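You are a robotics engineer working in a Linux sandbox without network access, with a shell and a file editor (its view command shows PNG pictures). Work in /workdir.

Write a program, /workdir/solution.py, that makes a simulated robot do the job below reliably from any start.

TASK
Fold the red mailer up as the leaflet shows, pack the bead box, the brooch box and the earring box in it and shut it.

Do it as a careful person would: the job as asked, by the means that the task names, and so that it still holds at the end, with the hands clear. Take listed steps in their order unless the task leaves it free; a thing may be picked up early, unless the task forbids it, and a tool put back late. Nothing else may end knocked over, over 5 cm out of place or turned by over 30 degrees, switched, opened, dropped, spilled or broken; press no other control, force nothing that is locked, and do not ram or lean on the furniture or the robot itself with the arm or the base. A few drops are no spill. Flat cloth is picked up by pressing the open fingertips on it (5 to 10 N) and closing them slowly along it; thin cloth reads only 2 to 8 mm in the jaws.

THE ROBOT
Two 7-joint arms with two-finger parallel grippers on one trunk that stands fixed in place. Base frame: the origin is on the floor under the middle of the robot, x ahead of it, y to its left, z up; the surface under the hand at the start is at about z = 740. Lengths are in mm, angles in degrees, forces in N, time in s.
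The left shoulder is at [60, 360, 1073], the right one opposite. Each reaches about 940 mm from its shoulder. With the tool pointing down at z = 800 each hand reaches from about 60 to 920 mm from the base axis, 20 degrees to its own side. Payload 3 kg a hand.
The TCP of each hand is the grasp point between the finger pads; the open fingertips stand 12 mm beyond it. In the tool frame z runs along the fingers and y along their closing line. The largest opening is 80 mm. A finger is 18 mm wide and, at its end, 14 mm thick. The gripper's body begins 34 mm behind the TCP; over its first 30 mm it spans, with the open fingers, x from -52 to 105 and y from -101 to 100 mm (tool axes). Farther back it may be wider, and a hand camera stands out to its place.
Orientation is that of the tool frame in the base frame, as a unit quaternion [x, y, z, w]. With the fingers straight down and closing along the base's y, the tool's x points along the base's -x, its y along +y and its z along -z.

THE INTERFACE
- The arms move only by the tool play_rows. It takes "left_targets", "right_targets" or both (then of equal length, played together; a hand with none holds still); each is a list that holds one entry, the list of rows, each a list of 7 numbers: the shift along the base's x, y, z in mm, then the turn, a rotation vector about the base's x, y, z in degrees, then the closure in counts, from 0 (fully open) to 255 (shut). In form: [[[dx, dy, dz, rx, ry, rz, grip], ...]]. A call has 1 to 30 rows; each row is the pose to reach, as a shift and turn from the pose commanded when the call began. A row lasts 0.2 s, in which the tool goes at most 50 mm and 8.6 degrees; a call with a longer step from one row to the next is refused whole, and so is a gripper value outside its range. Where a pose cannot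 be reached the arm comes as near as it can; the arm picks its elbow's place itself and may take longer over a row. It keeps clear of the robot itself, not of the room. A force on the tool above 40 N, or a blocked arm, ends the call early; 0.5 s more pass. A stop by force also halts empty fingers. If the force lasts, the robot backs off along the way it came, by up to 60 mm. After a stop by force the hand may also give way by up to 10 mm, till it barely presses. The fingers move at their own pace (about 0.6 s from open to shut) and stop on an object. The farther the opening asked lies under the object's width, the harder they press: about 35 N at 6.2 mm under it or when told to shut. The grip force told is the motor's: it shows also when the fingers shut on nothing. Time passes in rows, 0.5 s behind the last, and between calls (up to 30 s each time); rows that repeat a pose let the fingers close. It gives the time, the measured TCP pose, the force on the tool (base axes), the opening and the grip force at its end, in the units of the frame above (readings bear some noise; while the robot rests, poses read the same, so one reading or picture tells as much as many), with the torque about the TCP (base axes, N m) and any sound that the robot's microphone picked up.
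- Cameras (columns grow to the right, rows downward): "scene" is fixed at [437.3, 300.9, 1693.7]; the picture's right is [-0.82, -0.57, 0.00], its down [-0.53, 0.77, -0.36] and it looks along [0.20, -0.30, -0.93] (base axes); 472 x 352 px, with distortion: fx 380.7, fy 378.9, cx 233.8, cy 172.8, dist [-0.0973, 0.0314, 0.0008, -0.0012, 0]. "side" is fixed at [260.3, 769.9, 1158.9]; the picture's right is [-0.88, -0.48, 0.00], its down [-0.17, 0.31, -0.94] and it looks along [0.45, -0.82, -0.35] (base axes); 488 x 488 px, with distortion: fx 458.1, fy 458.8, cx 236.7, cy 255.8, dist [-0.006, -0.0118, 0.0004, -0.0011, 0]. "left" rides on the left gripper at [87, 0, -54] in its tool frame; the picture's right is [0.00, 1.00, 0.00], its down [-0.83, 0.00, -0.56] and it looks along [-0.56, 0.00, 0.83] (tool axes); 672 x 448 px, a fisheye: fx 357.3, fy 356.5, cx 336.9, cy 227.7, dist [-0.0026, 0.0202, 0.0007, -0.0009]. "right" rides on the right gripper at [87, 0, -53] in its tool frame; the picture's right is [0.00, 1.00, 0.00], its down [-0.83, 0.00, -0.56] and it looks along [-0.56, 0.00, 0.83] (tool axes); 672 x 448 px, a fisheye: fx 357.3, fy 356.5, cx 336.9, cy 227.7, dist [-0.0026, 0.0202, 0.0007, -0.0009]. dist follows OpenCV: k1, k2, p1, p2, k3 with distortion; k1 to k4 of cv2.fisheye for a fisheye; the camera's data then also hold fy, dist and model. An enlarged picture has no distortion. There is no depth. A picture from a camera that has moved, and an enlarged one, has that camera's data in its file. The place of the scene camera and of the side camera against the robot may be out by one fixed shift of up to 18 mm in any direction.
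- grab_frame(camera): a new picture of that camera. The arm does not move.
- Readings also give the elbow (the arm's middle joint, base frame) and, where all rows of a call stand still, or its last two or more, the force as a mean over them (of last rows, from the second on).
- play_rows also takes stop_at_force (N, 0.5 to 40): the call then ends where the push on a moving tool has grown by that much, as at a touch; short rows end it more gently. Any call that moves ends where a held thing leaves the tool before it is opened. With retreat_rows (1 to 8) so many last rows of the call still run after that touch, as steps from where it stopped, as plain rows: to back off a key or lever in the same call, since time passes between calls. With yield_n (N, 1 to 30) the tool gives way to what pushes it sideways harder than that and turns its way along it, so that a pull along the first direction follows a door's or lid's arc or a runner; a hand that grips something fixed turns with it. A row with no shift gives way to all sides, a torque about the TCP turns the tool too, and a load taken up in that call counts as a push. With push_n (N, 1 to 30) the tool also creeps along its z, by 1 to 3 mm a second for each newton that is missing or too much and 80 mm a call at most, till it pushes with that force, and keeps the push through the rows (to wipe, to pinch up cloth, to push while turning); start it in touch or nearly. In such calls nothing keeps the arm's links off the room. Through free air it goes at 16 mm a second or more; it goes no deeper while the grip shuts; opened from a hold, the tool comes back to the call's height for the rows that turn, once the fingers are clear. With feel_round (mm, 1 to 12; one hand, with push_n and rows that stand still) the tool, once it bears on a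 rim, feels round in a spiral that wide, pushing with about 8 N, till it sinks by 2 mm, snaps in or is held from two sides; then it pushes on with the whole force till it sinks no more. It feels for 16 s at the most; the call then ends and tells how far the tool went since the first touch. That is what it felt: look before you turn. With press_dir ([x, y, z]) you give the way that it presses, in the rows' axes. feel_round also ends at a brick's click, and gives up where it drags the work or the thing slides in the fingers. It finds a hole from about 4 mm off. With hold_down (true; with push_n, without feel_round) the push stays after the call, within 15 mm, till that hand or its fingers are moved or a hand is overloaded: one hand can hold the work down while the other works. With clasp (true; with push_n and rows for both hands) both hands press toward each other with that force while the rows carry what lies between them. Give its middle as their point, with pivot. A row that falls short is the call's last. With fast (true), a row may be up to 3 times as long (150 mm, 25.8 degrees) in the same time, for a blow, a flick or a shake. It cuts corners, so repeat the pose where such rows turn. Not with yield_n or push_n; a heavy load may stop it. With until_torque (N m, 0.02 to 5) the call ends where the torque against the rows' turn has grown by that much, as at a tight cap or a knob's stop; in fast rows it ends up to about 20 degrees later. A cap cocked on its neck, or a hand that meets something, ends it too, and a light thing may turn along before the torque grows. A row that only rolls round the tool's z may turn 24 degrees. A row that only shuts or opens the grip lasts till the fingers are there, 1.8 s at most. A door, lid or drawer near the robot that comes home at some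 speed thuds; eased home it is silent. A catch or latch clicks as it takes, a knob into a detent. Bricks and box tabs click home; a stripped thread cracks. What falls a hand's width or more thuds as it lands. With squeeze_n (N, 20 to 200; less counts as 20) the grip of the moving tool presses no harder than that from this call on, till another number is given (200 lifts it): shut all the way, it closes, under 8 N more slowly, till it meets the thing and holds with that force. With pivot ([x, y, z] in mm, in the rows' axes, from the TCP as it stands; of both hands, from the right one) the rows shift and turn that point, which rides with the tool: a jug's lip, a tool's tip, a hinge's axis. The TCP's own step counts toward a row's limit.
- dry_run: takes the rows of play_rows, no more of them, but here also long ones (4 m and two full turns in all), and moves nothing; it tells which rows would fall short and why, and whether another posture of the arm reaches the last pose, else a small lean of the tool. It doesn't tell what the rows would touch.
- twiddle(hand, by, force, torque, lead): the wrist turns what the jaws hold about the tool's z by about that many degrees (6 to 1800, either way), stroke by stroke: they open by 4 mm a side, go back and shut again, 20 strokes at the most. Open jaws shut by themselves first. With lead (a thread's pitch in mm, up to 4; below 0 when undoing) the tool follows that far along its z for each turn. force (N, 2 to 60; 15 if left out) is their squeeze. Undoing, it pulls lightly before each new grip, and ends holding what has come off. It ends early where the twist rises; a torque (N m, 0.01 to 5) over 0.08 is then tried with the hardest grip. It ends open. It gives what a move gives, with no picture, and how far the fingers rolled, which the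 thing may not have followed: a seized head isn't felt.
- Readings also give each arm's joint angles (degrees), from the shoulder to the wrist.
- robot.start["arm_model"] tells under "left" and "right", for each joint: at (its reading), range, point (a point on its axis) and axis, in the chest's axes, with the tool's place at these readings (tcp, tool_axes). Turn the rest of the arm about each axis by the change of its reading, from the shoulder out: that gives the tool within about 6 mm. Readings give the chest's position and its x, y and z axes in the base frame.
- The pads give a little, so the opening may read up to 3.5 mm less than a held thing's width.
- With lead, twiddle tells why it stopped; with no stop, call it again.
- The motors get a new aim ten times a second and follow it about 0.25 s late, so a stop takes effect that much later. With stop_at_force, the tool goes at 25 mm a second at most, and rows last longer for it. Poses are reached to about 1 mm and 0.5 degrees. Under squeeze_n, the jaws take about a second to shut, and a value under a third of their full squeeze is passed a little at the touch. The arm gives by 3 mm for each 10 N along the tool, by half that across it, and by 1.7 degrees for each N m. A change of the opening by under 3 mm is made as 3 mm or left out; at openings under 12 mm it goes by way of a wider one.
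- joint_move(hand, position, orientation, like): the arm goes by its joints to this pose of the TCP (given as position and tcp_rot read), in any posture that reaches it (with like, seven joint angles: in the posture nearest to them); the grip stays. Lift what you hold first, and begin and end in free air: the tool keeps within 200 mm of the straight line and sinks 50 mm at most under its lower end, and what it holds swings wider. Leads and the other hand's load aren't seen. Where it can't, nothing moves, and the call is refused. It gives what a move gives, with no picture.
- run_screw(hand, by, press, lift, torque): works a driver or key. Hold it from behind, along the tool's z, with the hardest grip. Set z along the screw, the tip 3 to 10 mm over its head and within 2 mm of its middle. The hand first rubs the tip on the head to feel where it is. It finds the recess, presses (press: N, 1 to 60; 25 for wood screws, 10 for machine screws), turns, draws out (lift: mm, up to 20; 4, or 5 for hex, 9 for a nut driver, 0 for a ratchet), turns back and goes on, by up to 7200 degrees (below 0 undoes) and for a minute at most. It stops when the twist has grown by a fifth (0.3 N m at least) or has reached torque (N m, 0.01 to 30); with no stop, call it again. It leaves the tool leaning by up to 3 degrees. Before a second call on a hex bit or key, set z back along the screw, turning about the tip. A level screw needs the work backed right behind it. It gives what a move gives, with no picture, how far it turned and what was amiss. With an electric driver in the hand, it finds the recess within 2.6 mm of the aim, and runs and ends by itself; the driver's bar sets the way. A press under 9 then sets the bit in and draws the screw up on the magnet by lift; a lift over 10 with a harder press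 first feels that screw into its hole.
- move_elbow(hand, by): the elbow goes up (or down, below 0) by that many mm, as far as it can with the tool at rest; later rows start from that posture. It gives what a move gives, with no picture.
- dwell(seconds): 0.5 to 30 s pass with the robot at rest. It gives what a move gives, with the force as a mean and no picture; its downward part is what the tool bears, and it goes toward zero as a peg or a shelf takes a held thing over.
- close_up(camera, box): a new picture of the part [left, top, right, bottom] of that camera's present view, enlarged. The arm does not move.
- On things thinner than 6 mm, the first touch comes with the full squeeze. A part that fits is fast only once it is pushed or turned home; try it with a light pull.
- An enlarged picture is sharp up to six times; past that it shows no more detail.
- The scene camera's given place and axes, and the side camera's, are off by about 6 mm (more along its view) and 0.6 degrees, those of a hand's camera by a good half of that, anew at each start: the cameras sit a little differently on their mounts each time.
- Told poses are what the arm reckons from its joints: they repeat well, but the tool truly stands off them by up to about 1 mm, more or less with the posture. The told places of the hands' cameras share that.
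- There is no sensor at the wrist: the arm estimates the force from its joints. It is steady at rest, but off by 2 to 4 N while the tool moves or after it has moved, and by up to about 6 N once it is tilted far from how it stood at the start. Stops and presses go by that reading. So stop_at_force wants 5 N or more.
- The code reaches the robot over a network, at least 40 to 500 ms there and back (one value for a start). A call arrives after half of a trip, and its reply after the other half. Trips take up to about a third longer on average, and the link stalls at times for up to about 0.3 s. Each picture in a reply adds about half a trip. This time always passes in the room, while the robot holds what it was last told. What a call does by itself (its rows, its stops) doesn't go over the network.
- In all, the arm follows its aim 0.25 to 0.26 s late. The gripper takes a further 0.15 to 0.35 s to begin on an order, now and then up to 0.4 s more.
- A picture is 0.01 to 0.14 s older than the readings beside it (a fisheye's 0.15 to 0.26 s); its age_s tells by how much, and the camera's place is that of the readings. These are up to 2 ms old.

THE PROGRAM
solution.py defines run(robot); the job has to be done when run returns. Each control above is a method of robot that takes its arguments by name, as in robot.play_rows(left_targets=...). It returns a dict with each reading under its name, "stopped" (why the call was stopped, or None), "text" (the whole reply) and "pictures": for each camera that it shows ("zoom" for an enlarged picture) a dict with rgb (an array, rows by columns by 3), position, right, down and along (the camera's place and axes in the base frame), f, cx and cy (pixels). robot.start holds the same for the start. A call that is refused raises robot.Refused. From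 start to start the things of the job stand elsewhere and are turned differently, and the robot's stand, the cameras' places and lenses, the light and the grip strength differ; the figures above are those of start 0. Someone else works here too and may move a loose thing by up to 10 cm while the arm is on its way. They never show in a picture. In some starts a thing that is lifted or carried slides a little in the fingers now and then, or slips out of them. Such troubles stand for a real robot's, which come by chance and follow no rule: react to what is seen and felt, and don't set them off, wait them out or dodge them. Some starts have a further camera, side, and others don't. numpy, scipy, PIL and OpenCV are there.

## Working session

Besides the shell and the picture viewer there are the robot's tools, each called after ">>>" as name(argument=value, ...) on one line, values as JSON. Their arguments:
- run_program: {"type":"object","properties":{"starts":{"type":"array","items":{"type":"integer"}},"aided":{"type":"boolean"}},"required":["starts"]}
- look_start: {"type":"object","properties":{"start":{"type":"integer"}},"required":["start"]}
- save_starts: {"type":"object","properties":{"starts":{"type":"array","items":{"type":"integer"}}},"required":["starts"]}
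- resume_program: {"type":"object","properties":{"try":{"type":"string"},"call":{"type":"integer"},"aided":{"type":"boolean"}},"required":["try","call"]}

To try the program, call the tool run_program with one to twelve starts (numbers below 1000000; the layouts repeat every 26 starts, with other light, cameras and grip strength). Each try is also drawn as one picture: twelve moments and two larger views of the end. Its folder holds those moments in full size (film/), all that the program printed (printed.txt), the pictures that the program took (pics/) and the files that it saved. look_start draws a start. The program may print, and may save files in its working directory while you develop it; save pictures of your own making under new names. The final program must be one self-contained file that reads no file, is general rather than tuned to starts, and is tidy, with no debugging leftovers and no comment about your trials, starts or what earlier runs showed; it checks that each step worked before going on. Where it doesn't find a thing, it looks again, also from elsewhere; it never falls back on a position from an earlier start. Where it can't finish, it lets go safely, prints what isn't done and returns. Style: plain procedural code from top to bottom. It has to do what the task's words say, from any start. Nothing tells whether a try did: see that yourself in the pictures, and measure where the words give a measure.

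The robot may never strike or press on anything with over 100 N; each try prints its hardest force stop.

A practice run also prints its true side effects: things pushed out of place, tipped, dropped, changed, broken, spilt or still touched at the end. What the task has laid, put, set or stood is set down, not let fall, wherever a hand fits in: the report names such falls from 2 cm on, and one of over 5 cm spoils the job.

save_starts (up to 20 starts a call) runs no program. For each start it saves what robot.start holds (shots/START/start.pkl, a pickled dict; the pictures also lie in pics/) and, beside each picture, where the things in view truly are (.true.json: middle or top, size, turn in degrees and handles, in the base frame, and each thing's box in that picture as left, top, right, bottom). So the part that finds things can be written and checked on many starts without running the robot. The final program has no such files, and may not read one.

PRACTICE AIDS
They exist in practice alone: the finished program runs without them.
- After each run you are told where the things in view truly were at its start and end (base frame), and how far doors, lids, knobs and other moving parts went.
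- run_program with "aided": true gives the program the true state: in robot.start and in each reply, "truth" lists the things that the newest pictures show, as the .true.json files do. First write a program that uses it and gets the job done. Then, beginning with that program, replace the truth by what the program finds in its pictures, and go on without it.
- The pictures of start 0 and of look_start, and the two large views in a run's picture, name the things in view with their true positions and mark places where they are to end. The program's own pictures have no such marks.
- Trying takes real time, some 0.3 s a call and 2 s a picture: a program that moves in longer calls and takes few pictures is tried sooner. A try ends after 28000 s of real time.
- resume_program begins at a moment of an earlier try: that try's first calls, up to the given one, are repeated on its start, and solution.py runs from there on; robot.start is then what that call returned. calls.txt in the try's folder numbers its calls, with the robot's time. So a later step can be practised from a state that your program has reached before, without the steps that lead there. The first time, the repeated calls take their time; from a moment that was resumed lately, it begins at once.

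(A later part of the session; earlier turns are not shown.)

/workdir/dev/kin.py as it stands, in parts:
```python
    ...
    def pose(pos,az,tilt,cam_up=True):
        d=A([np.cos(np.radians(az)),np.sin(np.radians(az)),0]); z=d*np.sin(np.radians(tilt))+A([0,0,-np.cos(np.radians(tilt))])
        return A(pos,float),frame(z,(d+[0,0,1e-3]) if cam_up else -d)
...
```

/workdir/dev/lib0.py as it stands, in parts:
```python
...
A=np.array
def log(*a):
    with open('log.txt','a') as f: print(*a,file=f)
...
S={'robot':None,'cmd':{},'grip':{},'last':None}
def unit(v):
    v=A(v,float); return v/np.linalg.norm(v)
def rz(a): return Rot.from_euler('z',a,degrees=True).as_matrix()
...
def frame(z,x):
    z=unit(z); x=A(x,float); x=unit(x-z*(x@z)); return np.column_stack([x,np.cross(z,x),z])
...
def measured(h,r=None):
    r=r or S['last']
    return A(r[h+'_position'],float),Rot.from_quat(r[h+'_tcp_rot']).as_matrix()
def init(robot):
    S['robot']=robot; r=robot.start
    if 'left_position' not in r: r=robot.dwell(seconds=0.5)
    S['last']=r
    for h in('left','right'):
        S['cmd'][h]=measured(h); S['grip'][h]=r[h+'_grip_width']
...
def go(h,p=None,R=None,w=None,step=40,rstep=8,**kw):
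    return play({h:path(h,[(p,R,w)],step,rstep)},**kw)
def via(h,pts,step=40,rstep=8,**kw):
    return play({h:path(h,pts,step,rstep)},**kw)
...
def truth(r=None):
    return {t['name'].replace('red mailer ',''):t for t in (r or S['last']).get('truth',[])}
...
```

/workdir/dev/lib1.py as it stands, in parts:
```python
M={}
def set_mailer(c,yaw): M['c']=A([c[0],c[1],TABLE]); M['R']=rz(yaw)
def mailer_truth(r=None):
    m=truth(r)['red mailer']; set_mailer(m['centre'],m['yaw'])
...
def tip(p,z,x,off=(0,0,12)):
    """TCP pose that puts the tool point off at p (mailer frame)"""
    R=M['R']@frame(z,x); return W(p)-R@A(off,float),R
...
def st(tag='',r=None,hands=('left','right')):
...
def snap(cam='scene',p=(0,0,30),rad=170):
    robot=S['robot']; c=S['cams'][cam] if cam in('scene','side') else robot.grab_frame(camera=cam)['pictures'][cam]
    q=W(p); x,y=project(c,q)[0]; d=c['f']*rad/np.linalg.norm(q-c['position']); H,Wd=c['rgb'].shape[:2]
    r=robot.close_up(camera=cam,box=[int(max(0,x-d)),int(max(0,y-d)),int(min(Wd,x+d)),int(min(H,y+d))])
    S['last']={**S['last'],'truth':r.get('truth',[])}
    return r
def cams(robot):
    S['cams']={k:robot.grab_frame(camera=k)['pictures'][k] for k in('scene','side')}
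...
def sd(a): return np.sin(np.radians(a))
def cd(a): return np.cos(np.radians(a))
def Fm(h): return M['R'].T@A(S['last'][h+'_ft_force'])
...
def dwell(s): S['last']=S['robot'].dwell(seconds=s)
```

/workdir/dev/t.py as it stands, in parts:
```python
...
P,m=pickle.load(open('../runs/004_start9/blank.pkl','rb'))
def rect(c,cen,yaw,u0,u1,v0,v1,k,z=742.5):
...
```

View /workdir/start0/pics/000_scene.png

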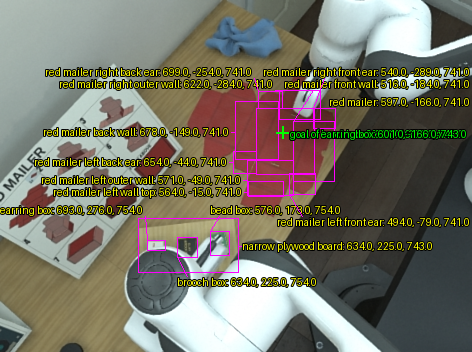

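```bash
cd /workdir; cat dev/e2.py; cat dev/kin.py; cat dev/mk.sh dev/last.sh; ls v; cat dev/t.py
```

```text
def run(robot):
    init(robot); cams(robot); set_mailer([608,-130],-87); snap()
    for h in('right','left'): go(h,S['cmd'][h][0]+[0,0,120])
    Z,X=[sd(25),0,-cd(25)],[1,0,0]
    go('left',[500,150,950],rz(0)@DOWN,64)
    go('right',[560,-300,950],rz(90)@DOWN,0)
    go('left',*tip([-175,0,130],[0,0,-1],X),64)
    go('left',*tip([-175,0,12],Z,X))
    go('left',*tip([-175,0,-3],Z,X),step=1.5); st('hold')
    D=[0,0,-1]; u=-50
    def at(a,r=54):
        off=(0,14*np.sign((M['R']@frame(D,X))[:,1]@M['R'][:,1]),12) if a<=180 else None
        return tip([u,-51.5-r*cd(a)-1.3*sd(a),1.3+r*sd(a)-1.3*cd(a)],D,X,off)
    go('right',*tip([u,-130,100],D,X)); go('right',*at(40))
    for top,hold in ((105,0),(105,20),(120,0),(140,0),(160,0),(170,0),(178,0),(178,20)):
        via('right',[at(a) for a in np.arange(50,top,10)]+[at(top)],step=10); st(f'top{top}',hands=['right'])
        if hold: dwell(hold); st('held',hands=['right'])
        via('right',[at(a) for a in np.arange(top,40,-10)],step=10); dwell(1); st(f'rest',hands=['right'])
    snap('side')
    # reverse
    go('right',*tip([u,-110,90],D,X)); go('right',*tip([u,-10,90],D,X)); go('right',*tip([u,-10,45],D,X))
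    for v in (-45,-55,-65,-80):
        go('right',*tip([u,v,min(45,45-(-v-60)*0.4)],D,X),step=6); st(f'rev{v}',hands=['right'])
        go('right',*tip([u,-10,45],D,X),step=10); dwell(1); st('rest',hands=['right'])
from lib0 import *
_S=pickle.load(open('/workdir/shots/0/start.pkl','rb')); AM=_S['arm_model']; CH=A([0,0,1073.])
def _rod(a,t):
    K=A([[0,-a[2],a[1]],[a[2],0,-a[0]],[-a[1],a[0],0]]); return np.eye(3)+np.sin(t)*K+(1-np.cos(t))*K@K
def fk(h,q):
    m=AM[h]; R=np.eye(3); t=CH.copy(); pts=[];ax=[]
    for i in range(7):
        a=unit(m['axis'][i]); p=A(m['point'][i]); pts.append(R@p+t); ax.append(R@a)
        Ri=_rod(a,np.radians(q[i]-m['at'][i])); t=t+R@(p-Ri@p); R=R@Ri
    return R@A(m['tcp'])+t,R@A(m['tool_axes']).T,A(pts),A(ax)
def ik(h,p,R,q0=None,it=60):
    m=AM[h]; lim=A(m['range']); q=A(m['at'] if q0 is None else q0,float).copy(); mid=lim.mean(1); half=(lim[:,1]-lim[:,0])/2
    for k in range(it):
        p1,R1,pts,ax=fk(h,q)
        e=np.r_[(p-p1)/300,Rot.from_matrix(R@R1.T).as_rotvec()]
        J=np.vstack([np.cross(ax,p1-pts).T/300,ax.T])
        n=np.linalg.norm(e); e=e*min(1,0.3/(n+1e-9))
        Ji=J.T@np.linalg.inv(J@J.T+1e-3*np.eye(6))
        s=(q-mid)/half; g=-0.15*s**7-0.01*s*A([1,0,1,0,1,0,0])
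        dq=Ji@e+(np.eye(7)-Ji@J)@g*(k<it-8)
        q=np.clip(q+np.degrees(dq),lim[:,0]+2,lim[:,1]-2)
        if n<1e-3 and k>6: break
    p1,R1,pts,ax=fk(h,q)
    return q,np.linalg.norm(p-p1),np.degrees(Rot.from_matrix(R@R1.T).magnitude()),pts
def reach(h,p,R,q0=None,turn=None):
    """follow a straight path from q0"""
    q=A(AM[h]['at'] if q0 is None else q0,float); p0,R0,_,_=fk(h,q)
    for pp,RR in interp(p0,R0,p,R,nsteps(p0,R0,p,R,80,20)): q,e,er,pts=ik(h,pp,RR,q,12)
    return ik(h,p,R,q)
def show(tag,h,p,R,q0=None):
    q,e,er,pts=reach(h,p,R,q0)
    print(f"{tag:22s}{h[0]} q{np.round(q).astype(int).tolist()} err {e:.0f}/{er:.0f} elbow{np.round(pts[3]).astype(int).tolist()} wrist{np.round(pts[5]).astype(int).tolist()}")
    return q
if __name__=='__main__':
    p,R,pts,ax=fk('right',[-1.6,63.7,30.4,72.3,-15.6,85.0,-154.3]); print(p,Rot.from_matrix(R).as_quat(),pts[3])
    show('t','right',p,R,[10,20,4,110,0,56,-100])
    def pose(pos,az,tilt,cam_up=True):
        d=A([np.cos(np.radians(az)),np.sin(np.radians(az)),0]); z=d*np.sin(np.radians(tilt))+A([0,0,-np.cos(np.radians(tilt))])
        return A(pos,float),frame(z,(d+[0,0,1e-3]) if cam_up else -d)
    for pos in([520,-200,790],[620,-250,790]):
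      for az in(0,45,90,135,180,-45,-90):
        q=None
        # turn first while upright
        for a in np.linspace(180,az if az<=180 else az,6): q=reach('right',*pose(pos,a,1),q)[0]
        for t in (45,70): q=show(f'{pos[0]} az{az} t{t} camup','right',*pose(pos,az,t),q)
    for pos in([520,-100,790],[620,-170,790]):
      for az in(0,-45,-90,-135):
        q=None
        for a in np.linspace(-180,az,6): q=reach('left',*pose(pos,a,1),q)[0]
        for t in (20,45,70): q=show(f'{pos[0]} az{az} t{t} camup','left',*pose(pos,az,t),q)
#!/bin/bash
cd /workdir/dev; cat "$@" > ../solution.py
#!/bin/bash
d=$(ls -d /workdir/runs/* | tail -1); echo $d; cat $d/log.txt | cut -c1-${1:-260}
a.png
b.png
c.png
r0.png
scenes0.png
scenes1.png
from lib0 import *
P,m=pickle.load(open('../runs/004_start9/blank.pkl','rb'))
def rect(c,cen,yaw,u0,u1,v0,v1,k,z=742.5):
    U,V=np.meshgrid(np.arange(u0,u1,1/k),np.arange(v1,v0,-1/k))
    W=np.stack([U,V,0*U],-1).reshape(-1,3)@rz(yaw).T+[cen[0],cen[1],z]
    uv=project(c,W).reshape(*U.shape,2).astype(np.float32)
    im=cv2.remap(c['rgb'],uv[...,0],uv[...,1],cv2.INTER_CUBIC)[:,:,::-1].copy()
    for u in range(int(np.ceil(u0/20)*20),u1,20):
        for v in range(int(np.ceil(v0/20)*20),v1,20):
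            cv2.circle(im,(int((u-u0)*k),int((v1-v)*k)),1,(255,255,0),-1)
        cv2.putText(im,str(u),(int((u-u0)*k)-12,12),0,0.4,(255,255,255),1)
    for v in range(int(np.ceil(v0/20)*20),v1,20): cv2.putText(im,str(v),(0,int((v1-v)*k)+4),0,0.4,(255,255,255),1)
    return im
if __name__=='__main__':
  cv2.imwrite('../v/a.png',rect(P[0],m['centre'],m['yaw'],-240,240,-130,290,2.6))
  cv2.imwrite('../v/b.png',rect(P[4],m['centre'],m['yaw'],0,240,-125,125,5))
  F=pickle.load(open('../runs/004_start9/fingers.pkl','rb'))
  cv2.imwrite('../v/c.png',np.vstack([np.hstack([F[i][3]['rgb'] for i in ii]) for ii in[(0,1),(2,3)]])[:,:,::-1])
```

```bash
cd /workdir; python3 - <<'E'
import json,glob
for s in range(26):
    f=glob.glob(f'shots/{s}/pics/*scene*.true.json') or glob.glob(f'shots/{s}/*scene*.true.json')
    T=json.load(open(f[0]))
    if s==0: print(json.dumps(T)[:3000])
    break
E
ls shots/0 shots/0/pics
```

```text
{"time_s": 0.0, "things": [{"name": "red mailer", "centre": [597.0, -166.0, 741.0], "size": [176.0, 103.0, 3.0], "yaw": -78.0, "tilt": 0, "foot_top_z": [740.0, 743.0], "box": [256, 108, 314, 174]}, {"name": "bead box", "centre": [576.0, 173.0, 754.0], "size": [55.0, 36.0, 16.0], "yaw": 136.0, "tilt": 0, "foot_top_z": [746.0, 762.0], "box": [210, 231, 229, 255]}, {"name": "red mailer inside", "top": [601.0, -166.0, 743.0], "size": [132.0, 76.0], "yaw": -78.0}, {"name": "brooch box", "centre": [634.0, 225.0, 754.0], "size": [46.0, 46.0, 16.0], "yaw": 131.0, "tilt": 0, "foot_top_z": [746.0, 762.0], "box": [177, 237, 197, 257]}, {"name": "earring box", "centre": [693.0, 276.0, 754.0], "size": [50.0, 40.0, 16.0], "yaw": 127.0, "tilt": 0, "foot_top_z": [746.0, 762.0], "box": [147, 240, 165, 250]}, {"name": "red mailer front wall", "centre": [516.0, -184.0, 741.0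], "moves": "turns", "axis": [-0.21, 0.98, 0.0], "pivot": [547.0, -177.0, 741.0], "now": 0.0, "shut_open": [90.0, 0.0], "box": [293, 121, 334, 181]}, {"name": "red mailer right front ear", "centre": [540.0, -289.0, 741.0], "handles": [[547.0, -305.0, 741.0]], "moves": "turns", "axis": [-0.98, -0.21, 0.0], "pivot": [533.0, -267.0, 741.0], "now": -0.0, "shut_open": [90.0, 0.0], "box": [313, 108, 335, 128]}, {"name": "red mailer left front ear", "centre": [494.0, -79.0, 741.0], "handles": [[494.0, -61.0, 741.0]], "moves": "turns", "axis": [0.98, 0.21, 0.0], "pivot": [497.0, -101.0, 741.0], "now": -0.0, "shut_open": [90.0, 0.0], "box": [289, 173, 315, 194]}, {"name": "narrow plywood board", "centre": [634.0, 225.0, 743.0], "size": [130.0, 240.0, 6.0], "yaw": 131.0, "tilt": 0, "foot_top_z": [740.0, 746.0], "box": [138, 218, 238, 272]}, {"name": "red mailer right outer wall", "centre": [622.0, -284.0, 741.0], "moves": "turns", "axis": [-0.98, -0.21, 0.0], "pivot": [616.0, -253.0, 741.0], "now": -0.0, "shut_open": [90.0, 0.0], "box": [279, 90, 320, 119]}, {"name": "red mailer back wall", "centre": [678.0, -149.0, 741.0], "moves": "turns", "axis": [0.21, -0.98, 0.0], "pivot": [647.0, -155.0, 741.0], "now": -0.0, "shut_open": [90.0, 0.0], "box": [235, 101, 278, 159]}, {"name": "red mailer left outer wall", "centre": [571.0, -49.0, 741.0], "moves": "turns", "axis": [0.98, 0.21, 0.0], "pivot": [578.0, -80.0, 741.0], "now": -0.0, "shut_open": [90.0, 0.0], "box": [247, 160, 293, 195]}, {"name": "red mailer right wall top", "centre": [630.0, -318.0, 741.0], "moves": "turns", "axis": [-0.98, -0.21, 0.0], "pivot": [629.0, -314.0, 741.0], "now": -0.0, "shut_open": [90.0, 0.0]}, {"name": "red mailer right back ear", "centre": [699.0, -254.0, 741.0], "handles": [[699.0, -271.0, 741.0]], "moves":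 "turns", "axis": [-0.98, -0.21, 0.0], "pivot": [697.0, -231.0, 741.0], "now": 0.0, "shut_open": [90.0, 0.0], "box": [258, 91, 282, 108]}, {"name": "red mailer left wall top", "centre": [564.0, -15.0, 741.0], "moves": "turns", "axis": [0.98, 0.21, 0.0], "pivot": [565.0, -19.0, 741.0], "now": -0.0, "shut_open": [90.0, 0.0], 
shots/0:
pics
start.pkl

shots/0/pics:
000_left.json
000_left.png
000_left.true.json
000_right.json
000_right.png
000_right.true.json
000_scene.json
000_scene.png
000_scene.true.json
000_side.json
000_side.png
000_side.true.json
```

View /workdir/v/a.png

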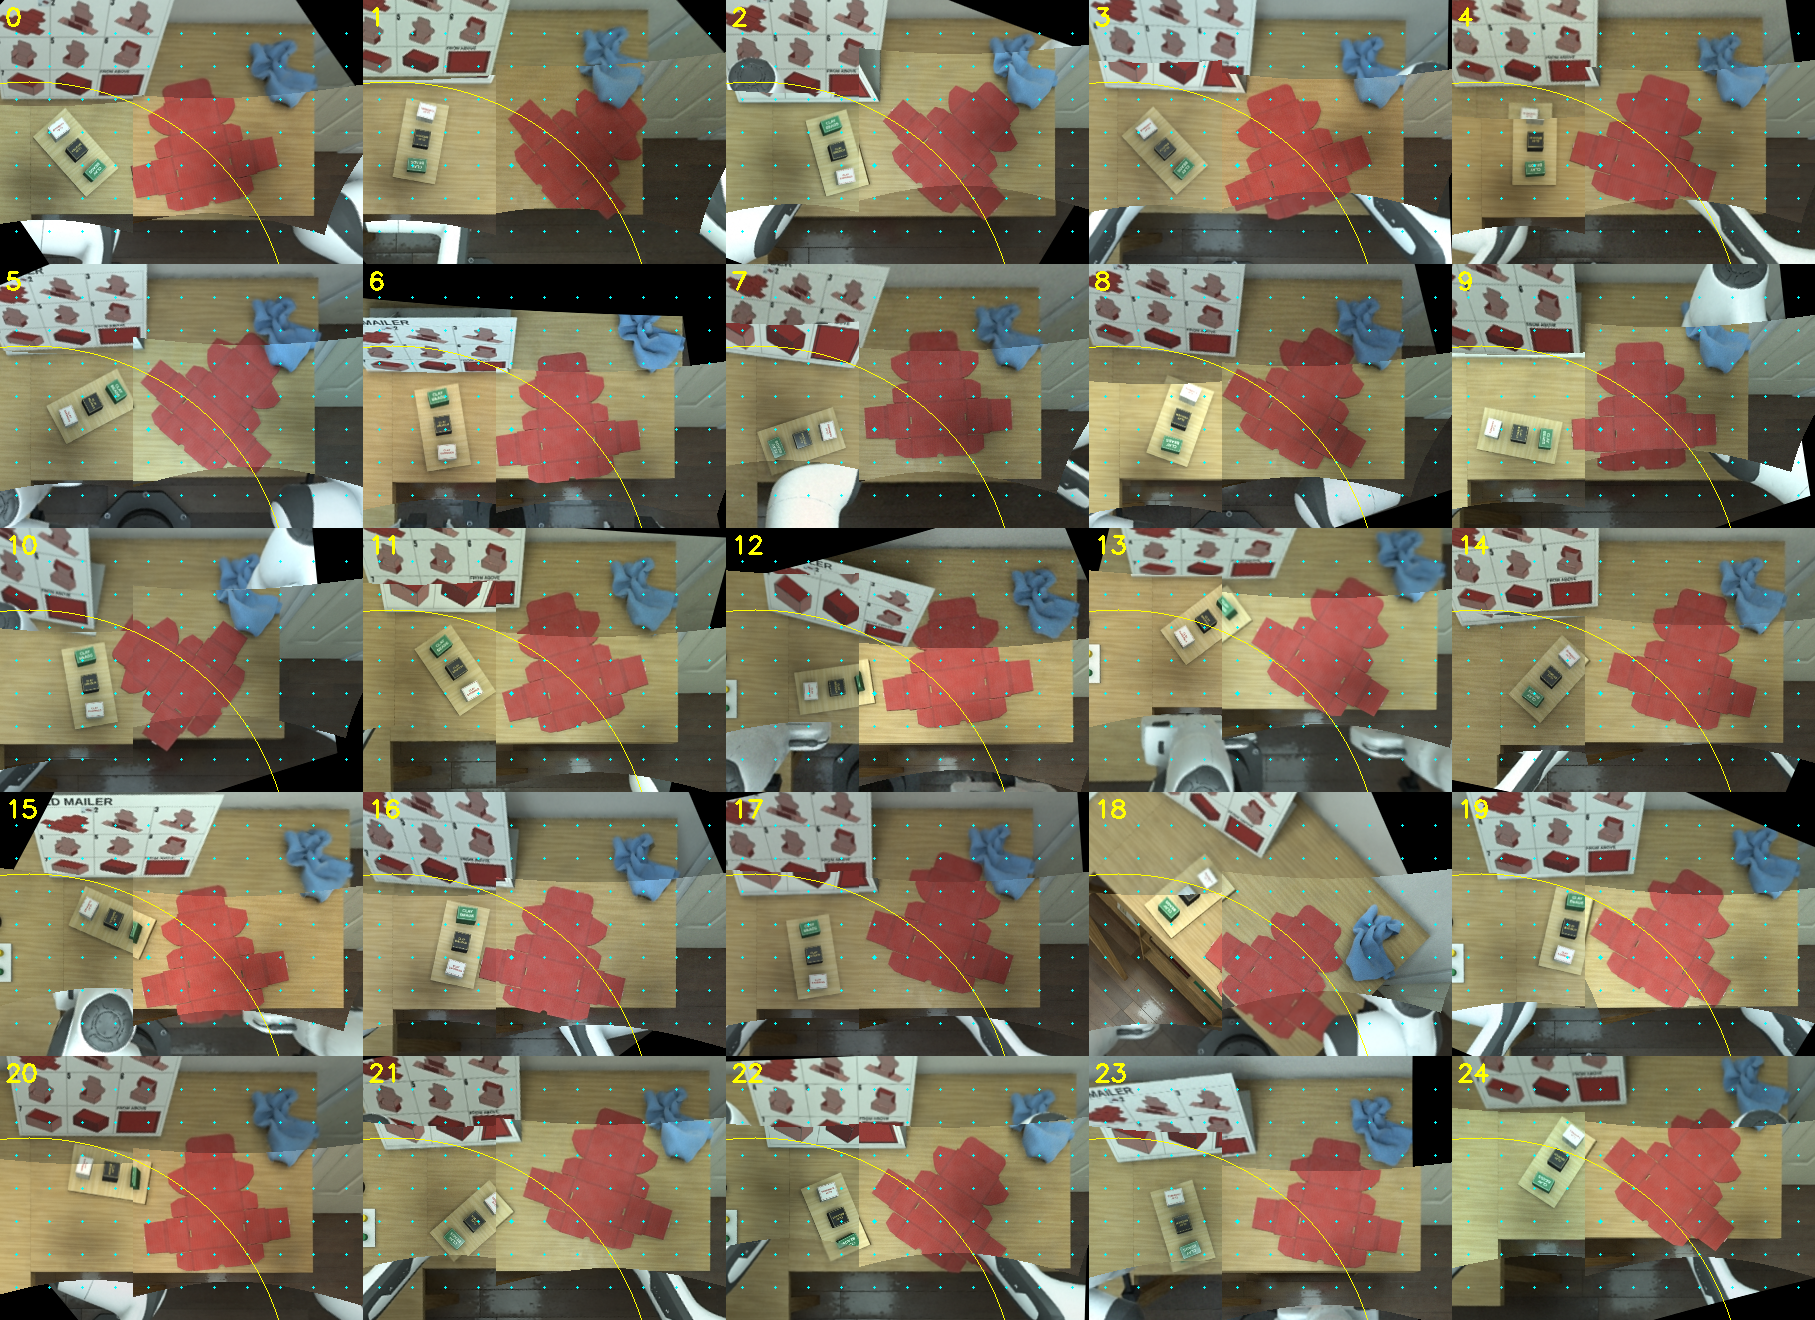

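View /workdir/start0/pics/000_side.png

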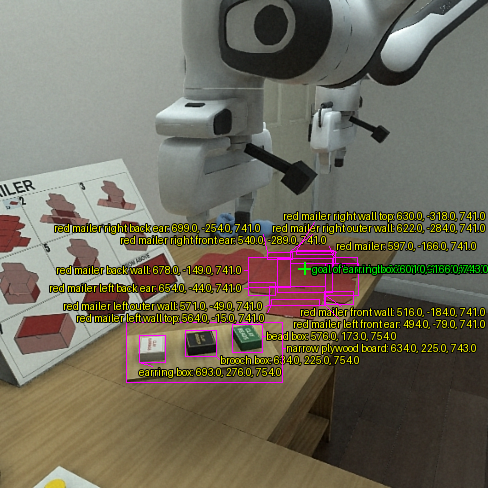

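```bash
cd /workdir; python3 - <<'E'
import json,glob
for s in range(26):
    T={}
    for f in glob.glob(f'shots/{s}/pics/*.true.json'):
        for t in json.load(open(f))['things']: T[t['name']]=t
    m=T.get('red mailer'); b=T.get('narrow plywood board')
    print(s,m['centre'][:2],m['yaw'],'board',b and (b['centre'][:2],b['yaw']),[ (k,T[k]['centre'][:2],T[k].get('size')) for k in T if 'red mailer' not in k and 'box' not in k and 'board' not in k and 'centre' in T[k]], 'side' if glob.glob(f'shots/{s}/pics/*side.png') else '')
E
cat runs/014_start9/log.txt | cut -c1-200
```

```text
0 [597.0, -166.0] -78.0 board ([634.0, 225.0], 131.0) [] side
1 [610.0, -168.0] -139.0 board ([669.0, 280.0], 80.0) [] side
2 [618.0, -208.0] -133.0 board ([638.0, 116.0], -75.0) [] side
3 [574.0, -182.0] -70.0 board None [] side
4 [599.0, -128.0] -107.0 board ([664.0, 200.0], 89.0) [] side
5 [635.0, -174.0] -131.0 board ([671.0, 177.0], -152.0) [] side
6 [558.0, -170.0] -83.0 board ([607.0, 211.0], -81.0) [] side
7 [633.0, -189.0] -87.0 board ([567.0, 224.0], 18.0) [] side
8 [631.0, -169.0] -119.0 board ([617.0, 178.0], 70.0) [] side
9 [593.0, -130.0] -87.0 board None [] side
10 [616.0, -138.0] -35.0 board ([621.0, 184.0], -80.0) [] side
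11 [614.0, -186.0] -75.0 board ([671.0, 181.0], -55.0) [('yellow clay slug', [608.0, 545.0], [21.0, 21.0, 12.0])] side
12 [620.0, -257.0] -82.0 board ([614.0, 115.0], -172.0) [] side
13 [679.0, -242.0] -121.0 board None [] side
14 [622.0, -246.0] -104.0 board ([648.0, 157.0], 48.0) [] side
15 [539.0, -205.0] -79.0 board ([705.0, 108.0], 157.0) [] side
16 [541.0, -120.0] -103.0 board ([640.0, 160.0], -102.0) [] side
17 [633.0, -197.0] -109.0 board ([606.0, 189.0], -81.0) [] side
18 [509.0, -101.0] -127.0 board None [('blue cloth', [635.0, -406.0], None)] side
19 [600.0, -183.0] -120.0 board ([674.0, 105.0], -103.0) [] side
20 [578.0, -208.0] -83.0 board ([739.0, 119.0], 171.0) [] side
21 [652.0, -262.0] -107.0 board ([596.0, 119.0], 41.0) [('mailer leaflet', [921.0, 179.0], [420.0, 193.0, 265.0])] side
22 [600.0, -195.0] -125.0 board ([614.0, 121.0], 113.0) [('yellow clay slug', [608.0, 445.0], [21.0, 21.0, 12.0]), ('green clay slug', [552.0, 445.0], [21.0, 21.0, 12.0])] side
23 [585.0, -268.0] -100.0 board ([590.0, 162.0], 107.0) [('mailer leaflet', [890.0, 153.0], [420.0, 193.0, 265.0])] side
24 [682.0, -206.0] -129.0 board ([776.0, 132.0], 57.0) [] side
25 [627.0, -218.0] -134.0 board ([627.0, 88.0], 78.0) [('mailer leaflet', [915.0, 165.0], [420.0, 193.0, 265.0])] side
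hold       t116 l:[-174.4, -0.6, 6.4] F[-2.8, -7.3, 20.2] w64 r:[167.6, -64.3, 190.3] F[-1.1, 0.9, 0.8] w0 | M[0, -3, 2] y-87 t0 F=55
top105     t122 r:[-49.1, -59.3, 46.8] F[-0.1, -2.6, 1.9] w0 | M[1, -2, 1] y-87 t0 F=101
rest       t126 r:[-48.8, -111.3, 30.5] F[-1.7, 1.5, 1.0] w0 | M[1, -2, 2] y-87 t0 F=56
top105     t128 r:[-49.4, -59.3, 46.9] F[-3.2, -3.0, 2.6] w0 | M[1, -2, 1] y-87 t0 F=101
held       t149 r:[-49.1, -59.5, 46.6] F[-2.8, -2.8, 2.0] w0 | M[1, -1, 1] y-87 t0 F=100
rest       t152 r:[-49.0, -111.2, 30.6] F[-0.6, 0.9, 0.2] w0 | M[1, -1, 2] y-87 t0 F=57
top120     t155 r:[-49.5, -46.2, 42.4] F[-2.4, -3.3, 2.4] w0 | M[1, -1, 1] y-87 t0 F=118
rest       t159 r:[-49.5, -107.7, 34.3] F[-0.6, 2.1, 0.9] w0 | M[1, -1, 2] y-87 t0 F=61
top140     t161 r:[-49.3, -32.3, 32.0] F[0.0, -7.1, 10.3] w0 | M[1, -1, 1] y-87 t0 F=138 Lfe=-3 Rfe=-3
rest       t166 r:[-49.1, -107.7, 33.9] F[-0.2, 1.4, -0.7] w0 | M[1, -1, 2] y-87 t0 F=71 Lfe=-1 Rfe=-1
top160     t169 r:[-50.0, -21.4, 26.6] F[2.1, -14.6, 30.0] w0 | M[-1, 9, 1] y-84 t0 F=143 Lfe=-9 Rfe=-9
rest       t174 r:[-48.6, -107.7, 34.1] F[-1.3, 1.2, 0.1] w0 | M[-1, 9, 2] y-84 t0 F=77 Lfe=-3 Rfe=-3
  ! 177.0 stopped in row 13 (right hand): the force on the tool passed its limit at 45 N (the readings are from after the stop); the commanded pose is now the measured one
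top170     t177 r:[-50.9, -19.0, 26.6] F[-2.1, -2.7, 10.5] w9 | M[-3, 26, 1] y-82 t0 F=140 Lfe=-7 Rfe=-7
rest       t182 r:[-49.0, -102.4, 36.9] F[-1.5, 1.5, 0.9] w0 | M[-5, 35, 2] y-79 t0 F=80 Lfe=-3 Rfe=-3
  ! 186.4 stopped in row 14 (right hand): the force on the tool passed its limit at 42 N (the readings are from after the stop); the commanded pose is now the measured one
top178     t186 r:[-51.4, -9.9, 21.7] F[-2.5, -0.6, 4.8] w0 | M[-10, 46, 1] y-76 t0 F=136 Lfe=-3 Rfe=-3
rest       t192 r:[-48.8, -103.8, 39.6] F[-1.5, 1.2, 0.4] w0 | M[-11, 50, 2] y-75 t0 F=80 Lfe=-3 Rfe=-3
top178     t195 r:[-50.8, -9.6, 13.2] F[-0.4, -3.1, 21.9] w0 | M[-11, 50, 1] y-75 t0 F=139 Lfe=-5 Rfe=-5
held       t216 r:[-50.8, -10.4, 11.8] F[-1.0, -3.9, 19.0] w0 | M[-11, 51, 1] y-75 t0 F=142 Lfe=-12 Rfe=-12
rest       t221 r:[-49.0, -103.6, 39.3] F[-1.8, 1.5, 0.9] w0 | M[-13, 55, 2] y-73 t0 F=83 Lfe=-3 Rfe=-3
  ! off right 19.9
  ! 226.4 stopped in row 2 (right hand): the force on the tool passed its limit at 43 N (the readings are from after the stop); the commanded pose is now the measured one
rev-45     t226 r:[-51.4, -4.8, 64.4] F[-1.6, 0.9, 1.7] w0 | M[-13, 55, 2] y-73 t0 F=84 Lfe=-3 Rfe=-3
  ! off right 13.9
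rest       t229 r:[-50.6, -8.1, 58.4] F[2.2, -1.8, 28.7] w1 | M[-13, 55, 2] y-73 t0 F=81 Lfe=-3 Rfe=-3
  ! off right 14.5
rev-55     t232 r:[-49.3, -57.6, 30.7] F[-1.0, 2.4, 2.3] w0 | M[-19, 65, 1] y-75 t0 F=26 Lfe=-2 Rfe=-2
rest       t235 r:[-50.2, -9.8, 45.4] F[0.2, -0.6, -0.9] w0 | M[-20, 74, 1] y-73 t0 F=47 Lfe=-2 Rfe=-2
rev-65     t238 r:[-49.6, -65.2, 43.2] F[-0.7, 2.3, -0.6] w0 | M[-18, 62, 2] y-75 t0 F=52 Lfe=-2 Rfe=-2
rest       t241 r:[-49.9, -9.6, 46.6] F[-2.0, -1.9, 3.7] w0 | M[-17, 75, 1] y-74 t0 F=83 Lfe=-2 Rfe=-2
rev-80     t244 r:[-50.0, -80.0, 36.8] F[-2.2, 0.5, -0.5] w0 | M[-17, 75, 1] y-74 t0 F=70 Lfe=-2 Rfe=-2
rest       t248 r:[-49.8, -9.8, 46.4] F[-3.2, -2.3, 2.6] w0 | M[-16, 77, 1] y-74 t0 F=82 Lfe=-2 Rfe=-2
```

```bash
cd /workdir; ls runs/014_start9 runs/014_start9/film; grep -ril "order box" runs | head; cat runs/014_start9/printed.txt | head -20; tail -5 runs/014_start9/calls.txt; cat runs/012_start9/log.txt | cut -c1-220; cat dev/e1.py
```

```text
runs/014_start9:
calls.txt
film
film.png
log.txt
pics
printed.txt
solution.py

runs/014_start9/film:
00_0s.png
01_17s.png
02_28s.png
03_45s.png
04_56s.png
05_76s.png
06_98s.png
07_119s.png
08_149s.png
09_177s.png
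10_216s.png
11_249s.png
108 239.7 s play_rows
109 241.4 s dwell
110 244.5 s play_rows
111 246.8 s play_rows
112 248.4 s dwell
hold       t12 l:[-377.9, -90.2, 329.7] F[0.1, -0.8, -0.9] w80 r:[-1.2, 23.7, 8.7] F[3.1, -8.2, 21.7] w80 | M[-2, 5, 1] y-87 t0 
clock: 11.9
left_position: [483.1, 242.7, 1081.7]
left_tcp_rot: [-0.002, 1.0, 0.0, 0.0]
left_ft_force: [-0.8, -0.1, -0.9]
left_torque: [0.1, 0.0, -0.01]
left_grip_width: 80.0
left_grasp_force: 0.0
left_joint angles: [7.3, -19.3, 7.6, 137.5, 2.9, 61.6, 13.3]
left_elbow: [32.0, 353.0, 1397.8]
right_position: [623.7, -127.2, 758.3]
right_tcp_rot: [0.949, 0.022, -0.313, 0.007]
right_ft_force: [-8.0, -3.5, 21.7]
right_torque: [0.33, -2.04, -0.07]
right_grip_width: 80.0
right_grasp_force: 0.0
right_joint angles: [-1.6, 63.7, 30.4, 72.3, -15.6, 85.0, -154.3]
right_elbow: [376.0, -327.1, 1148.9]
right joints allow a turn about the tool's z of: [300.0, -60.0]
chest position: [-0.6, -0.0, 1072.8]
chest axes: [[1.0, 0.0, 0.0006], [0.0, 1.0, 0.0], [-0.0006, 0.0, 1.0]]
push-128.0 t21 l:[-29.8, -168.0, 0.1] F[-0.3, -2.2, -0.9] w80 | M[-2, 5, 1] y-87 t0 
push-127.0 t22 l:[-29.4, -167.2, 0.3] F[1.3, -1.6, -0.9] w80 | M[-2, 5, 1] y-87 t0 
push-126.0 t22 l:[-29.8, -166.7, 0.5] F[0.9, -2.0, -0.5] w80 | M[-2, 5, 1] y-87 t0 
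push-125.0 t23 l:[-29.8, -164.9, 0.7] F[0.1, -1.2, -1.5] w80 | M[-2, 5, 1] y-87 t0 
push-124.0 t24 l:[-30.2, -164.5, 0.5] F[-0.1, -1.6, -1.2] w80 | M[-2, 5, 1] y-87 t0 
push-123.0 t25 l:[-29.6, -163.0, 0.1] F[-0.6, -2.1, 0.0] w80 | M[-2, 5, 1] y-87 t0 
push-122.0 t26 l:[-30.2, -162.4, 0.4] F[0.1, -0.4, -1.0] w80 | M[-2, 5, 1] y-87 t0 
push-121.0 t27 l:[-29.8, -161.9, 0.5] F[-0.3, -2.2, -1.0] w80 | M[-2, 5, 1] y-87 t0 
push-120.0 t28 l:[-30.2, -161.3, 0.8] F[0.9, -4.2, -1.1] w80 | M[-2, 6, 2] y-87 t0 
push-119.0 t29 l:[-29.8, -160.9, 0.8] F[-0.6, -5.7, -0.6] w79 | M[-2, 6, 2] y-87 t0 
push-118.0 t30 l:[-29.9, -160.0, 0.6] F[-0.9, -7.6, -0.3] w79 | M[-2, 6, 2] y-87 t0 
push-117.0 t30 l:[-29.8, -159.8, 0.6] F[-0.9, -8.5, 0.1] w79 | M[-2, 7, 2] y-87 t0 
push-116.0 t31 l:[-29.8, -159.4, 0.7] F[-0.6, -10.0, 0.1] w79 | M[-2, 7, 2] y-87 t0 
arc2       t32 l:[-29.9, -159.3, 1.1] F[-0.2, -9.9, -1.2] w79 | M[-2, 7, 2] y-87 t0 
arc4       t33 l:[-29.8, -159.2, 3.2] F[-0.4, -9.4, -1.8] w79 | M[-2, 7, 2] y-87 t1 F=1
arc7       t34 l:[-29.8, -159.0, 7.0] F[-1.7, -9.3, -2.0] w79 | M[-2, 7, 3] y-87 t1 F=2 B=1
arc10      t35 l:[-29.6, -158.4, 10.0] F[-2.0, -8.9, -3.2] w79 | M[-2, 7, 3] y-87 t2 F=4 B=2
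arc15      t36 l:[-29.7, -157.8, 14.8] F[-1.3, -10.0, -3.2] w79 | M[-2, 7, 4] y-87 t3 F=6 B=3
arc20      t37 l:[-30.1, -156.6, 19.8] F[-0.2, -9.9, -2.3] w78 | M[-2, 8, 5] y-87 t4 F=8 B=4
arc30      t39 l:[-29.8, -153.2, 30.2] F[-1.4, -13.0, -1.8] w78 | M[-2, 8, 6] y-87 t5 F=15 B=5
arc40      t40 l:[-29.8, -145.7, 39.9] F[-0.7, -10.4, 0.3] w78 | M[-2, 8, 3] y-87 t1 F=35 B=1
v-90       t41 l:[-29.8, -146.8, 38.4] F[-0.2, -8.4, 0.1] w79 r:[-1.3, 27.5, 9.1] F[1.0, 3.4, 17.0] w80 | M[-2, 8, 2] y-87 t1 F=34 B=1
v-80       t44 l:[-28.6, -139.4, 40.8] F[-1.6, -16.1, 7.4] w77 r:[-0.6, 28.6, 9.0] F[0.9, 6.3, 14.9] w80 | M[0, 10, 1] y-87 t0 F=41
v-70       t46 l:[-27.5, -130.6, 43.8] F[-3.0, -20.2, 12.2] w77 r:[-0.4, 28.9, 9.1] F[1.2, 7.5, 14.0] w80 | M[1, 15, 1] y-87 t0 F=46
v-60       t48 l:[-28.4, -115.5, 40.7] F[0.7, -6.1, 3.5] w79 r:[-0.5, 28.8, 8.9] F[1.2, 6.5, 15.1] w80 | M[1, 15, 1] y-87 t0 F=66
v-53       t51 l:[-28.3, -107.5, 43.1] F[-1.2, -8.4, 8.6] w79 r:[-0.5, 28.8, 9.0] F[1.3, 6.4, 14.8] w80 | M[1, 15, 1] y-87 t0 F=73
v-75       t54 l:[-30.8, -128.8, 37.9] F[-0.6, -0.6, -1.3] w80 r:[-0.6, 28.4, 9.3] F[1.4, 4.8, 16.6] w80 | M[0, 15, 3] y-87 t1 F=52 B=1
v-90       t56 l:[-30.3, -143.8, 38.8] F[0.5, -0.0, -0.4] w80 r:[-0.6, 28.3, 8.9] F[1.6, 4.8, 15.8] w80 | M[0, 15, 2] y-87 t0 F=37
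v-40       t61 l:[-28.9, -92.3, 45.3] F[-2.8, -6.8, 11.6] w79 r:[-0.4, 28.7, 9.0] F[1.5, 6.4, 14.5] w80 | M[1, 15, 1] y-87 t0 F=88
v-90       t65 l:[-30.6, -143.4, 37.8] F[0.9, 1.0, -0.9] w80 r:[-0.4, 28.5, 8.8] F[1.9, 5.5, 15.2] w80 | M[1, 15, 2] y-87 t0 F=45
v-25       t71 l:[-29.7, -79.8, 39.0] F[-0.4, -5.5, 1.8] w80 r:[-0.5, 28.4, 8.8] F[1.7, 5.4, 15.0] w80 | M[1, 15, 1] y-87 t0 F=105
v-90       t76 l:[-30.7, -143.6, 37.7] F[0.4, -0.3, -0.9] w80 r:[-0.5, 28.2, 8.8] F[1.7, 4.6, 15.2] w80 | M[1, 15, 2] y-87 t0 F=55
           t98 l:[-30.7, -143.5, 37.8] F[0.4, -0.2, -0.8] w80 r:[-0.6, 27.7, 8.7] F[2.0, 3.2, 16.1] w80 | M[1, 15, 2] y-87 t0 F=55
def run(robot):
    init(robot)
    go('right',[560,-100,900],DOWN)
    Rl=frame([0,-np.cos(np.radians(34)),-np.sin(np.radians(34))],[0,0,-1])
    Rl=frame([0,-np.cos(np.radians(34)),np.sin(np.radians(34))],[0,0,1])
    Rl=frame([0,-np.cos(np.radians(34)),-np.sin(np.radians(34))],[0,0,-1])
    go('left',A([560,230,985])-Rl@A([87,0,-54]),Rl)
    r=go('left',A([560,200,895])-Rl@A([87,0,-54]),Rl)
    P=[]
    for a,w in[(0,80),(90,80),(90,0),(45,30)]:
        r=go('right',None,rz(a)@DOWN,w); r=robot.dwell(seconds=1)
        c=robot.grab_frame(camera='left')['pictures']['left']
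        x,y=project(c,A(r['right_position'])+[0,0,15])[0].astype(int)
        P.append((r['right_position'],r['right_tcp_rot'],r['right_grip_width'],c,robot.close_up(camera='left',box=[int(x-70),int(y-60),int(x+70),int(y+60)])['pictures']['zoom']))
    save('fingers',P)
    go('left',[560,300,1000],DOWN)
    r=go('right',[900,-100,1000],rv([0,1,0],34)@DOWN)
    print(r['text'])
```

```bash
cd /workdir/dev; cat > t4.py <<'E'
from t import *
cv2.imwrite('../v/b.png',rect(P[0],m['centre'],m['yaw'],-240,240,-130,290,2.4))
E
python3 t4.py; cat ../runs/012_start9/solution.py | sed -n '/^def run/,$p'; cat ../runs/011_start9/solution.py | sed -n '/^def run/,$p' | head -30
```

```text
def run(robot):
    init(robot); mailer_truth(robot.start); cams(robot); snap()
    s,c=np.sin(np.radians(40)),np.cos(np.radians(40))
    go('right',*tip([0,60,130],[0,0,-1],[1,0,0]),80)
    go('right',*tip([0,60,130],[0,0,-1],[0,1,0]),80)
    go('right',*tip([0,20,60],[0,-s,-c],[0,1,0]),80)
    go('right',*tip([0,20,12],[0,-s,-c],[0,1,0]),80)
    go('right',*tip([0,20,1],[0,-s,-c],[0,1,0]),step=1.5)
    st('hold'); log(S['last']['text'])
    go('left',[420,150,950],rz(-90)@DOWN,80)
    go('left',*tip([-30,-175,100],[0,0,-1],[-1,0,0]),80)
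    go('left',*tip([-30,-175,5],[0,0,-1],[-1,0,0]))
    z0=0.2
    go('left',*tip([-30,-175,z0],[0,0,-1],[-1,0,0]),step=1.5)
    for v in np.arange(-128,-115,1.0):
        r=go('left',*tip([-30,v-40,z0],[0,0,-1],[-1,0,0])); st(f'push{v}',hands=['left'])
        if (M['R'].T@A(r['left_ft_force']))[1]<-9: break
    for a in (2,4,7,10,15,20,30,40):
        r=63
        go('left',*tip([-30,v-40+r-r*np.cos(np.radians(a)),z0+(r-2)*np.sin(np.radians(a))],[0,0,-1],[-1,0,0]),step=3); st(f'arc{a}',hands=['left'])
    for v in (-90,-80,-70,-60,-53,-75,-90,-40,-90,-25,-90):
        go('left',*tip([-30,v-54,38],[0,0,-1],[-1,0,0]),step=4); robot.dwell(seconds=0.5); st(f'v{v}')
    snap('side');snap()
    S['last']=robot.dwell(seconds=20); st()
def run(robot):
    init(robot); mailer_truth(robot.start); cams(robot); snap()
    s,c=np.sin(np.radians(40)),np.cos(np.radians(40))
    go('right',*tip([0,-175,100],[0,0,-1],[1,0,0]),80)
    go('right',*tip([30,-175,5],[0,0,-1],[1,0,0]))
    z0=0.2
    go('right',*tip([30,-175,z0],[0,0,-1],[1,0,0]),step=1.5)
    go('left',[600,150,950],rz(-90)@DOWN,80)
    go('left',*tip([-20,60,130],[0,0,-1],[0,1,0]),80)
    go('left',*tip([0,20,60],[0,-s,-c],[0,1,0]),80)
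    go('left',*tip([0,20,12],[0,-s,-c],[0,1,0]),80)
    go('left',*tip([0,20,1],[0,-s,-c],[0,1,0]),step=1.5)
    st('hold'); log(S['last']['text'])
    for v in np.arange(-128,-115,1.0):
        r=go('right',*tip([30,v-40,z0],[0,0,-1],[1,0,0])); st(f'push{v}',hands=['right'])
        if (M['R'].T@A(r['right_ft_force']))[1]<-9: break
    for a in (2,4,7,10,15,20,30,40):
        r=63
        go('right',*tip([30,v-40+r-r*np.cos(np.radians(a)),z0+(r-2)*np.sin(np.radians(a))],[0,0,-1],[1,0,0]),step=3); st(f'arc{a}',hands=['right'])
    for v in (-90,-80,-70,-60,-53,-75,-90,-40,-90,-25,-90):
        go('right',*tip([30,v-54,38],[0,0,-1],[1,0,0]),step=4); robot.dwell(seconds=0.5); st(f'v{v}')
    snap('side');snap()
    S['last']=robot.dwell(seconds=20); st()
```

View /workdir/v/b.png

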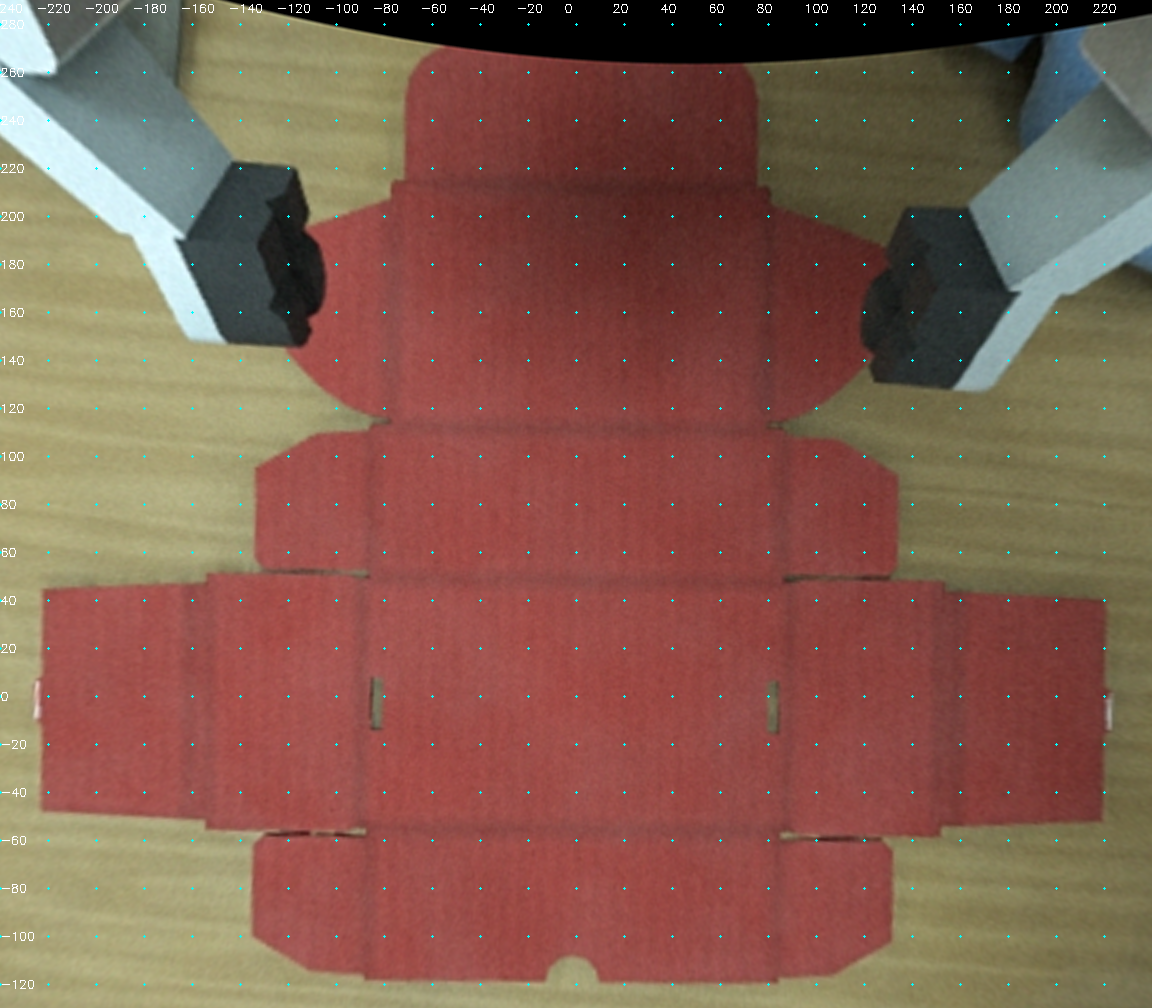

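```bash
cd /workdir/dev; cat > s1.py <<'E'
CARD=2.7
U,V,H=np.eye(3)
def sync():
    T=truth(); m=T.get('red mailer')
    if m is None: snap(); T=truth(); m=T['red mailer']
    src=[[0,0]]; dst=[m['centre'][:2]]
    for n,p in(('front wall',(0,-51.5)),('back wall',(0,51.5)),('left outer wall',(-88.3,0)),('right outer wall',(88.3,0))):
        if n in T: src.append(p); dst.append(T[n]['pivot'][:2])
    src=A(src,float); dst=A(dst,float); a=src-src.mean(0); b=dst-dst.mean(0)
    yaw=m['yaw']
    if len(src)>=4:
        y2=np.degrees(np.arctan2((a[:,0]*b[:,1]-a[:,1]*b[:,0]).sum(),(a*b).sum())); yaw=yaw+np.clip((y2-yaw+180)%360-180,-0.5,0.5)
    c=dst.mean(0)-rz(yaw)[:2,:2]@src.mean(0); set_mailer(c,yaw)
def tilt(d,t): return A(d,float)*sd(t)-H*cd(t)
def fingers(p,z,x,side=None,w=None,face=0,back=0):
    """pose with the tip (or the face of the finger on that side) at p"""
    R=frame(z,x); off=A([0,0,12.-back])
    if side is not None: off[1]=np.sign(R[:,1]@A(side,float))*(w/2+face)
    return tip(p,z,x,off)
def hold(h,uv,z,x,w,n=20,top=CARD,high=90):
    z=unit(z); rise=9*np.hypot(z[0],z[1])+0.5
    p=A([uv[0],uv[1],top+rise])
    via(h,[(*fingers(p+H*high,z,x),w),fingers(p+H*6,z,x)])
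    f0=Fm(h)
    give=0.15*n*(-H+z*(-z@H))
    go(h,*fingers(p+give,z,x),step=2)
    st('hold',hands=[h]); S['held',h]=(p,z,x)
def release(h,up=90):
    p,R=measured(h); via(h,[(p+H*4,R)],step=3); go(h,p+H*up)
def feel(h,pose,d,f,n=14):
    f0=Fm(h)
    for k in range(n):
        go(h,*pose(k))
        if (f0-Fm(h))@d>f: break
    st(f'felt{k}',hands=[h]); return k
def lift_front():
    go('right',*fingers([0,20,150],-H,U)); go('right',*fingers([0,20,150],-H,V))
    go('left',*fingers([-150,-150,160],-H,-U),80)
    hold('right',(0,10),tilt(-V,35),V,80)
    at=lambda v,h:fingers([-30,v,h],-H,-U,V,80,14)
    via('left',[at(-124,100),at(-124,6)]); go('left',*at(-124,0.2),step=1.5)
    go('left',*at(-118,0.2),step=2)
    k=feel('left',lambda k:at(-117+k,0.2),V,8); v0=-117+k
    for aa in((2,4,7,10),(15,20,25,30),(35,40,45)):
        via('left',[at(v0+63*(1-cd(a)),0.2+61*sd(a)) for a in aa],step=3); st(f'arc{aa[-1]}',hands=['left'])
    via('left',[at(-52-56*cd(a),1+52*sd(a)) for a in(55,65,75,85,95,105)],step=6); st('top')
    via('left',[at(-80,52),at(-110,55),at(-130,120)],step=15); release('right'); st('rest')
def lift_back():
    go('right',*fingers([150,150,150],-H,U)); go('right',*fingers([150,200,150],-H,-V),80)
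    sync(); hold('left',(-30,-10),-H,-V,80)
    def at(a,du,r=180):
        return fingers([73.5+du,51.5+r*cd(a),0.2+r*sd(a)],tilt(V,0),-V,-U,80,14)
    p,R=at(0,10); via('right',[(p+H*80,R),(p+H*6,R)]); go('right',p,R,step=1.5)
    go('right',*at(0,4),step=2)
    k=feel('right',lambda k:at(0,3-k),-U,3.5,10); du=3-k
    for aa in((1,2,4,6),(9,12,15),(20,25,30),(35,40,45),(50,55,60),(65,70,75)):
        via('right',[at(a,du-0.04*a) for a in aa],step=6); st(f'arc{aa[-1]}')
    snap('side'); snap()
    via('right',[at(a,du-0.04*75) for a in(70,60,50,40)],step=15); st('down')
    go('right',*at(40,30)); dwell(1); st('rest')
def turn_to(c,yaw):
    sync(); hold('right',(0,0),-H,-V,80,n=12)
    p,R=S['cmd']['right']; y0=np.degrees(np.arctan2(M['R'][1,0],M['R'][0,0]))
    go('right',A([c[0],c[1],p[2]]),rz(yaw-y0)@R,step=12,rstep=4); st('dragged',hands=['right'])
    release('right'); sync(); log(M)
E
cat > e3.py <<'E'
def run(robot):
    init(robot); cams(robot); mailer_truth(robot.start); snap()
    turn_to([575,-190],-95)
    lift_front(); lift_back()
E
./mk.sh lib0.py lib1.py s1.py e3.py
```

```text
(no output)
```

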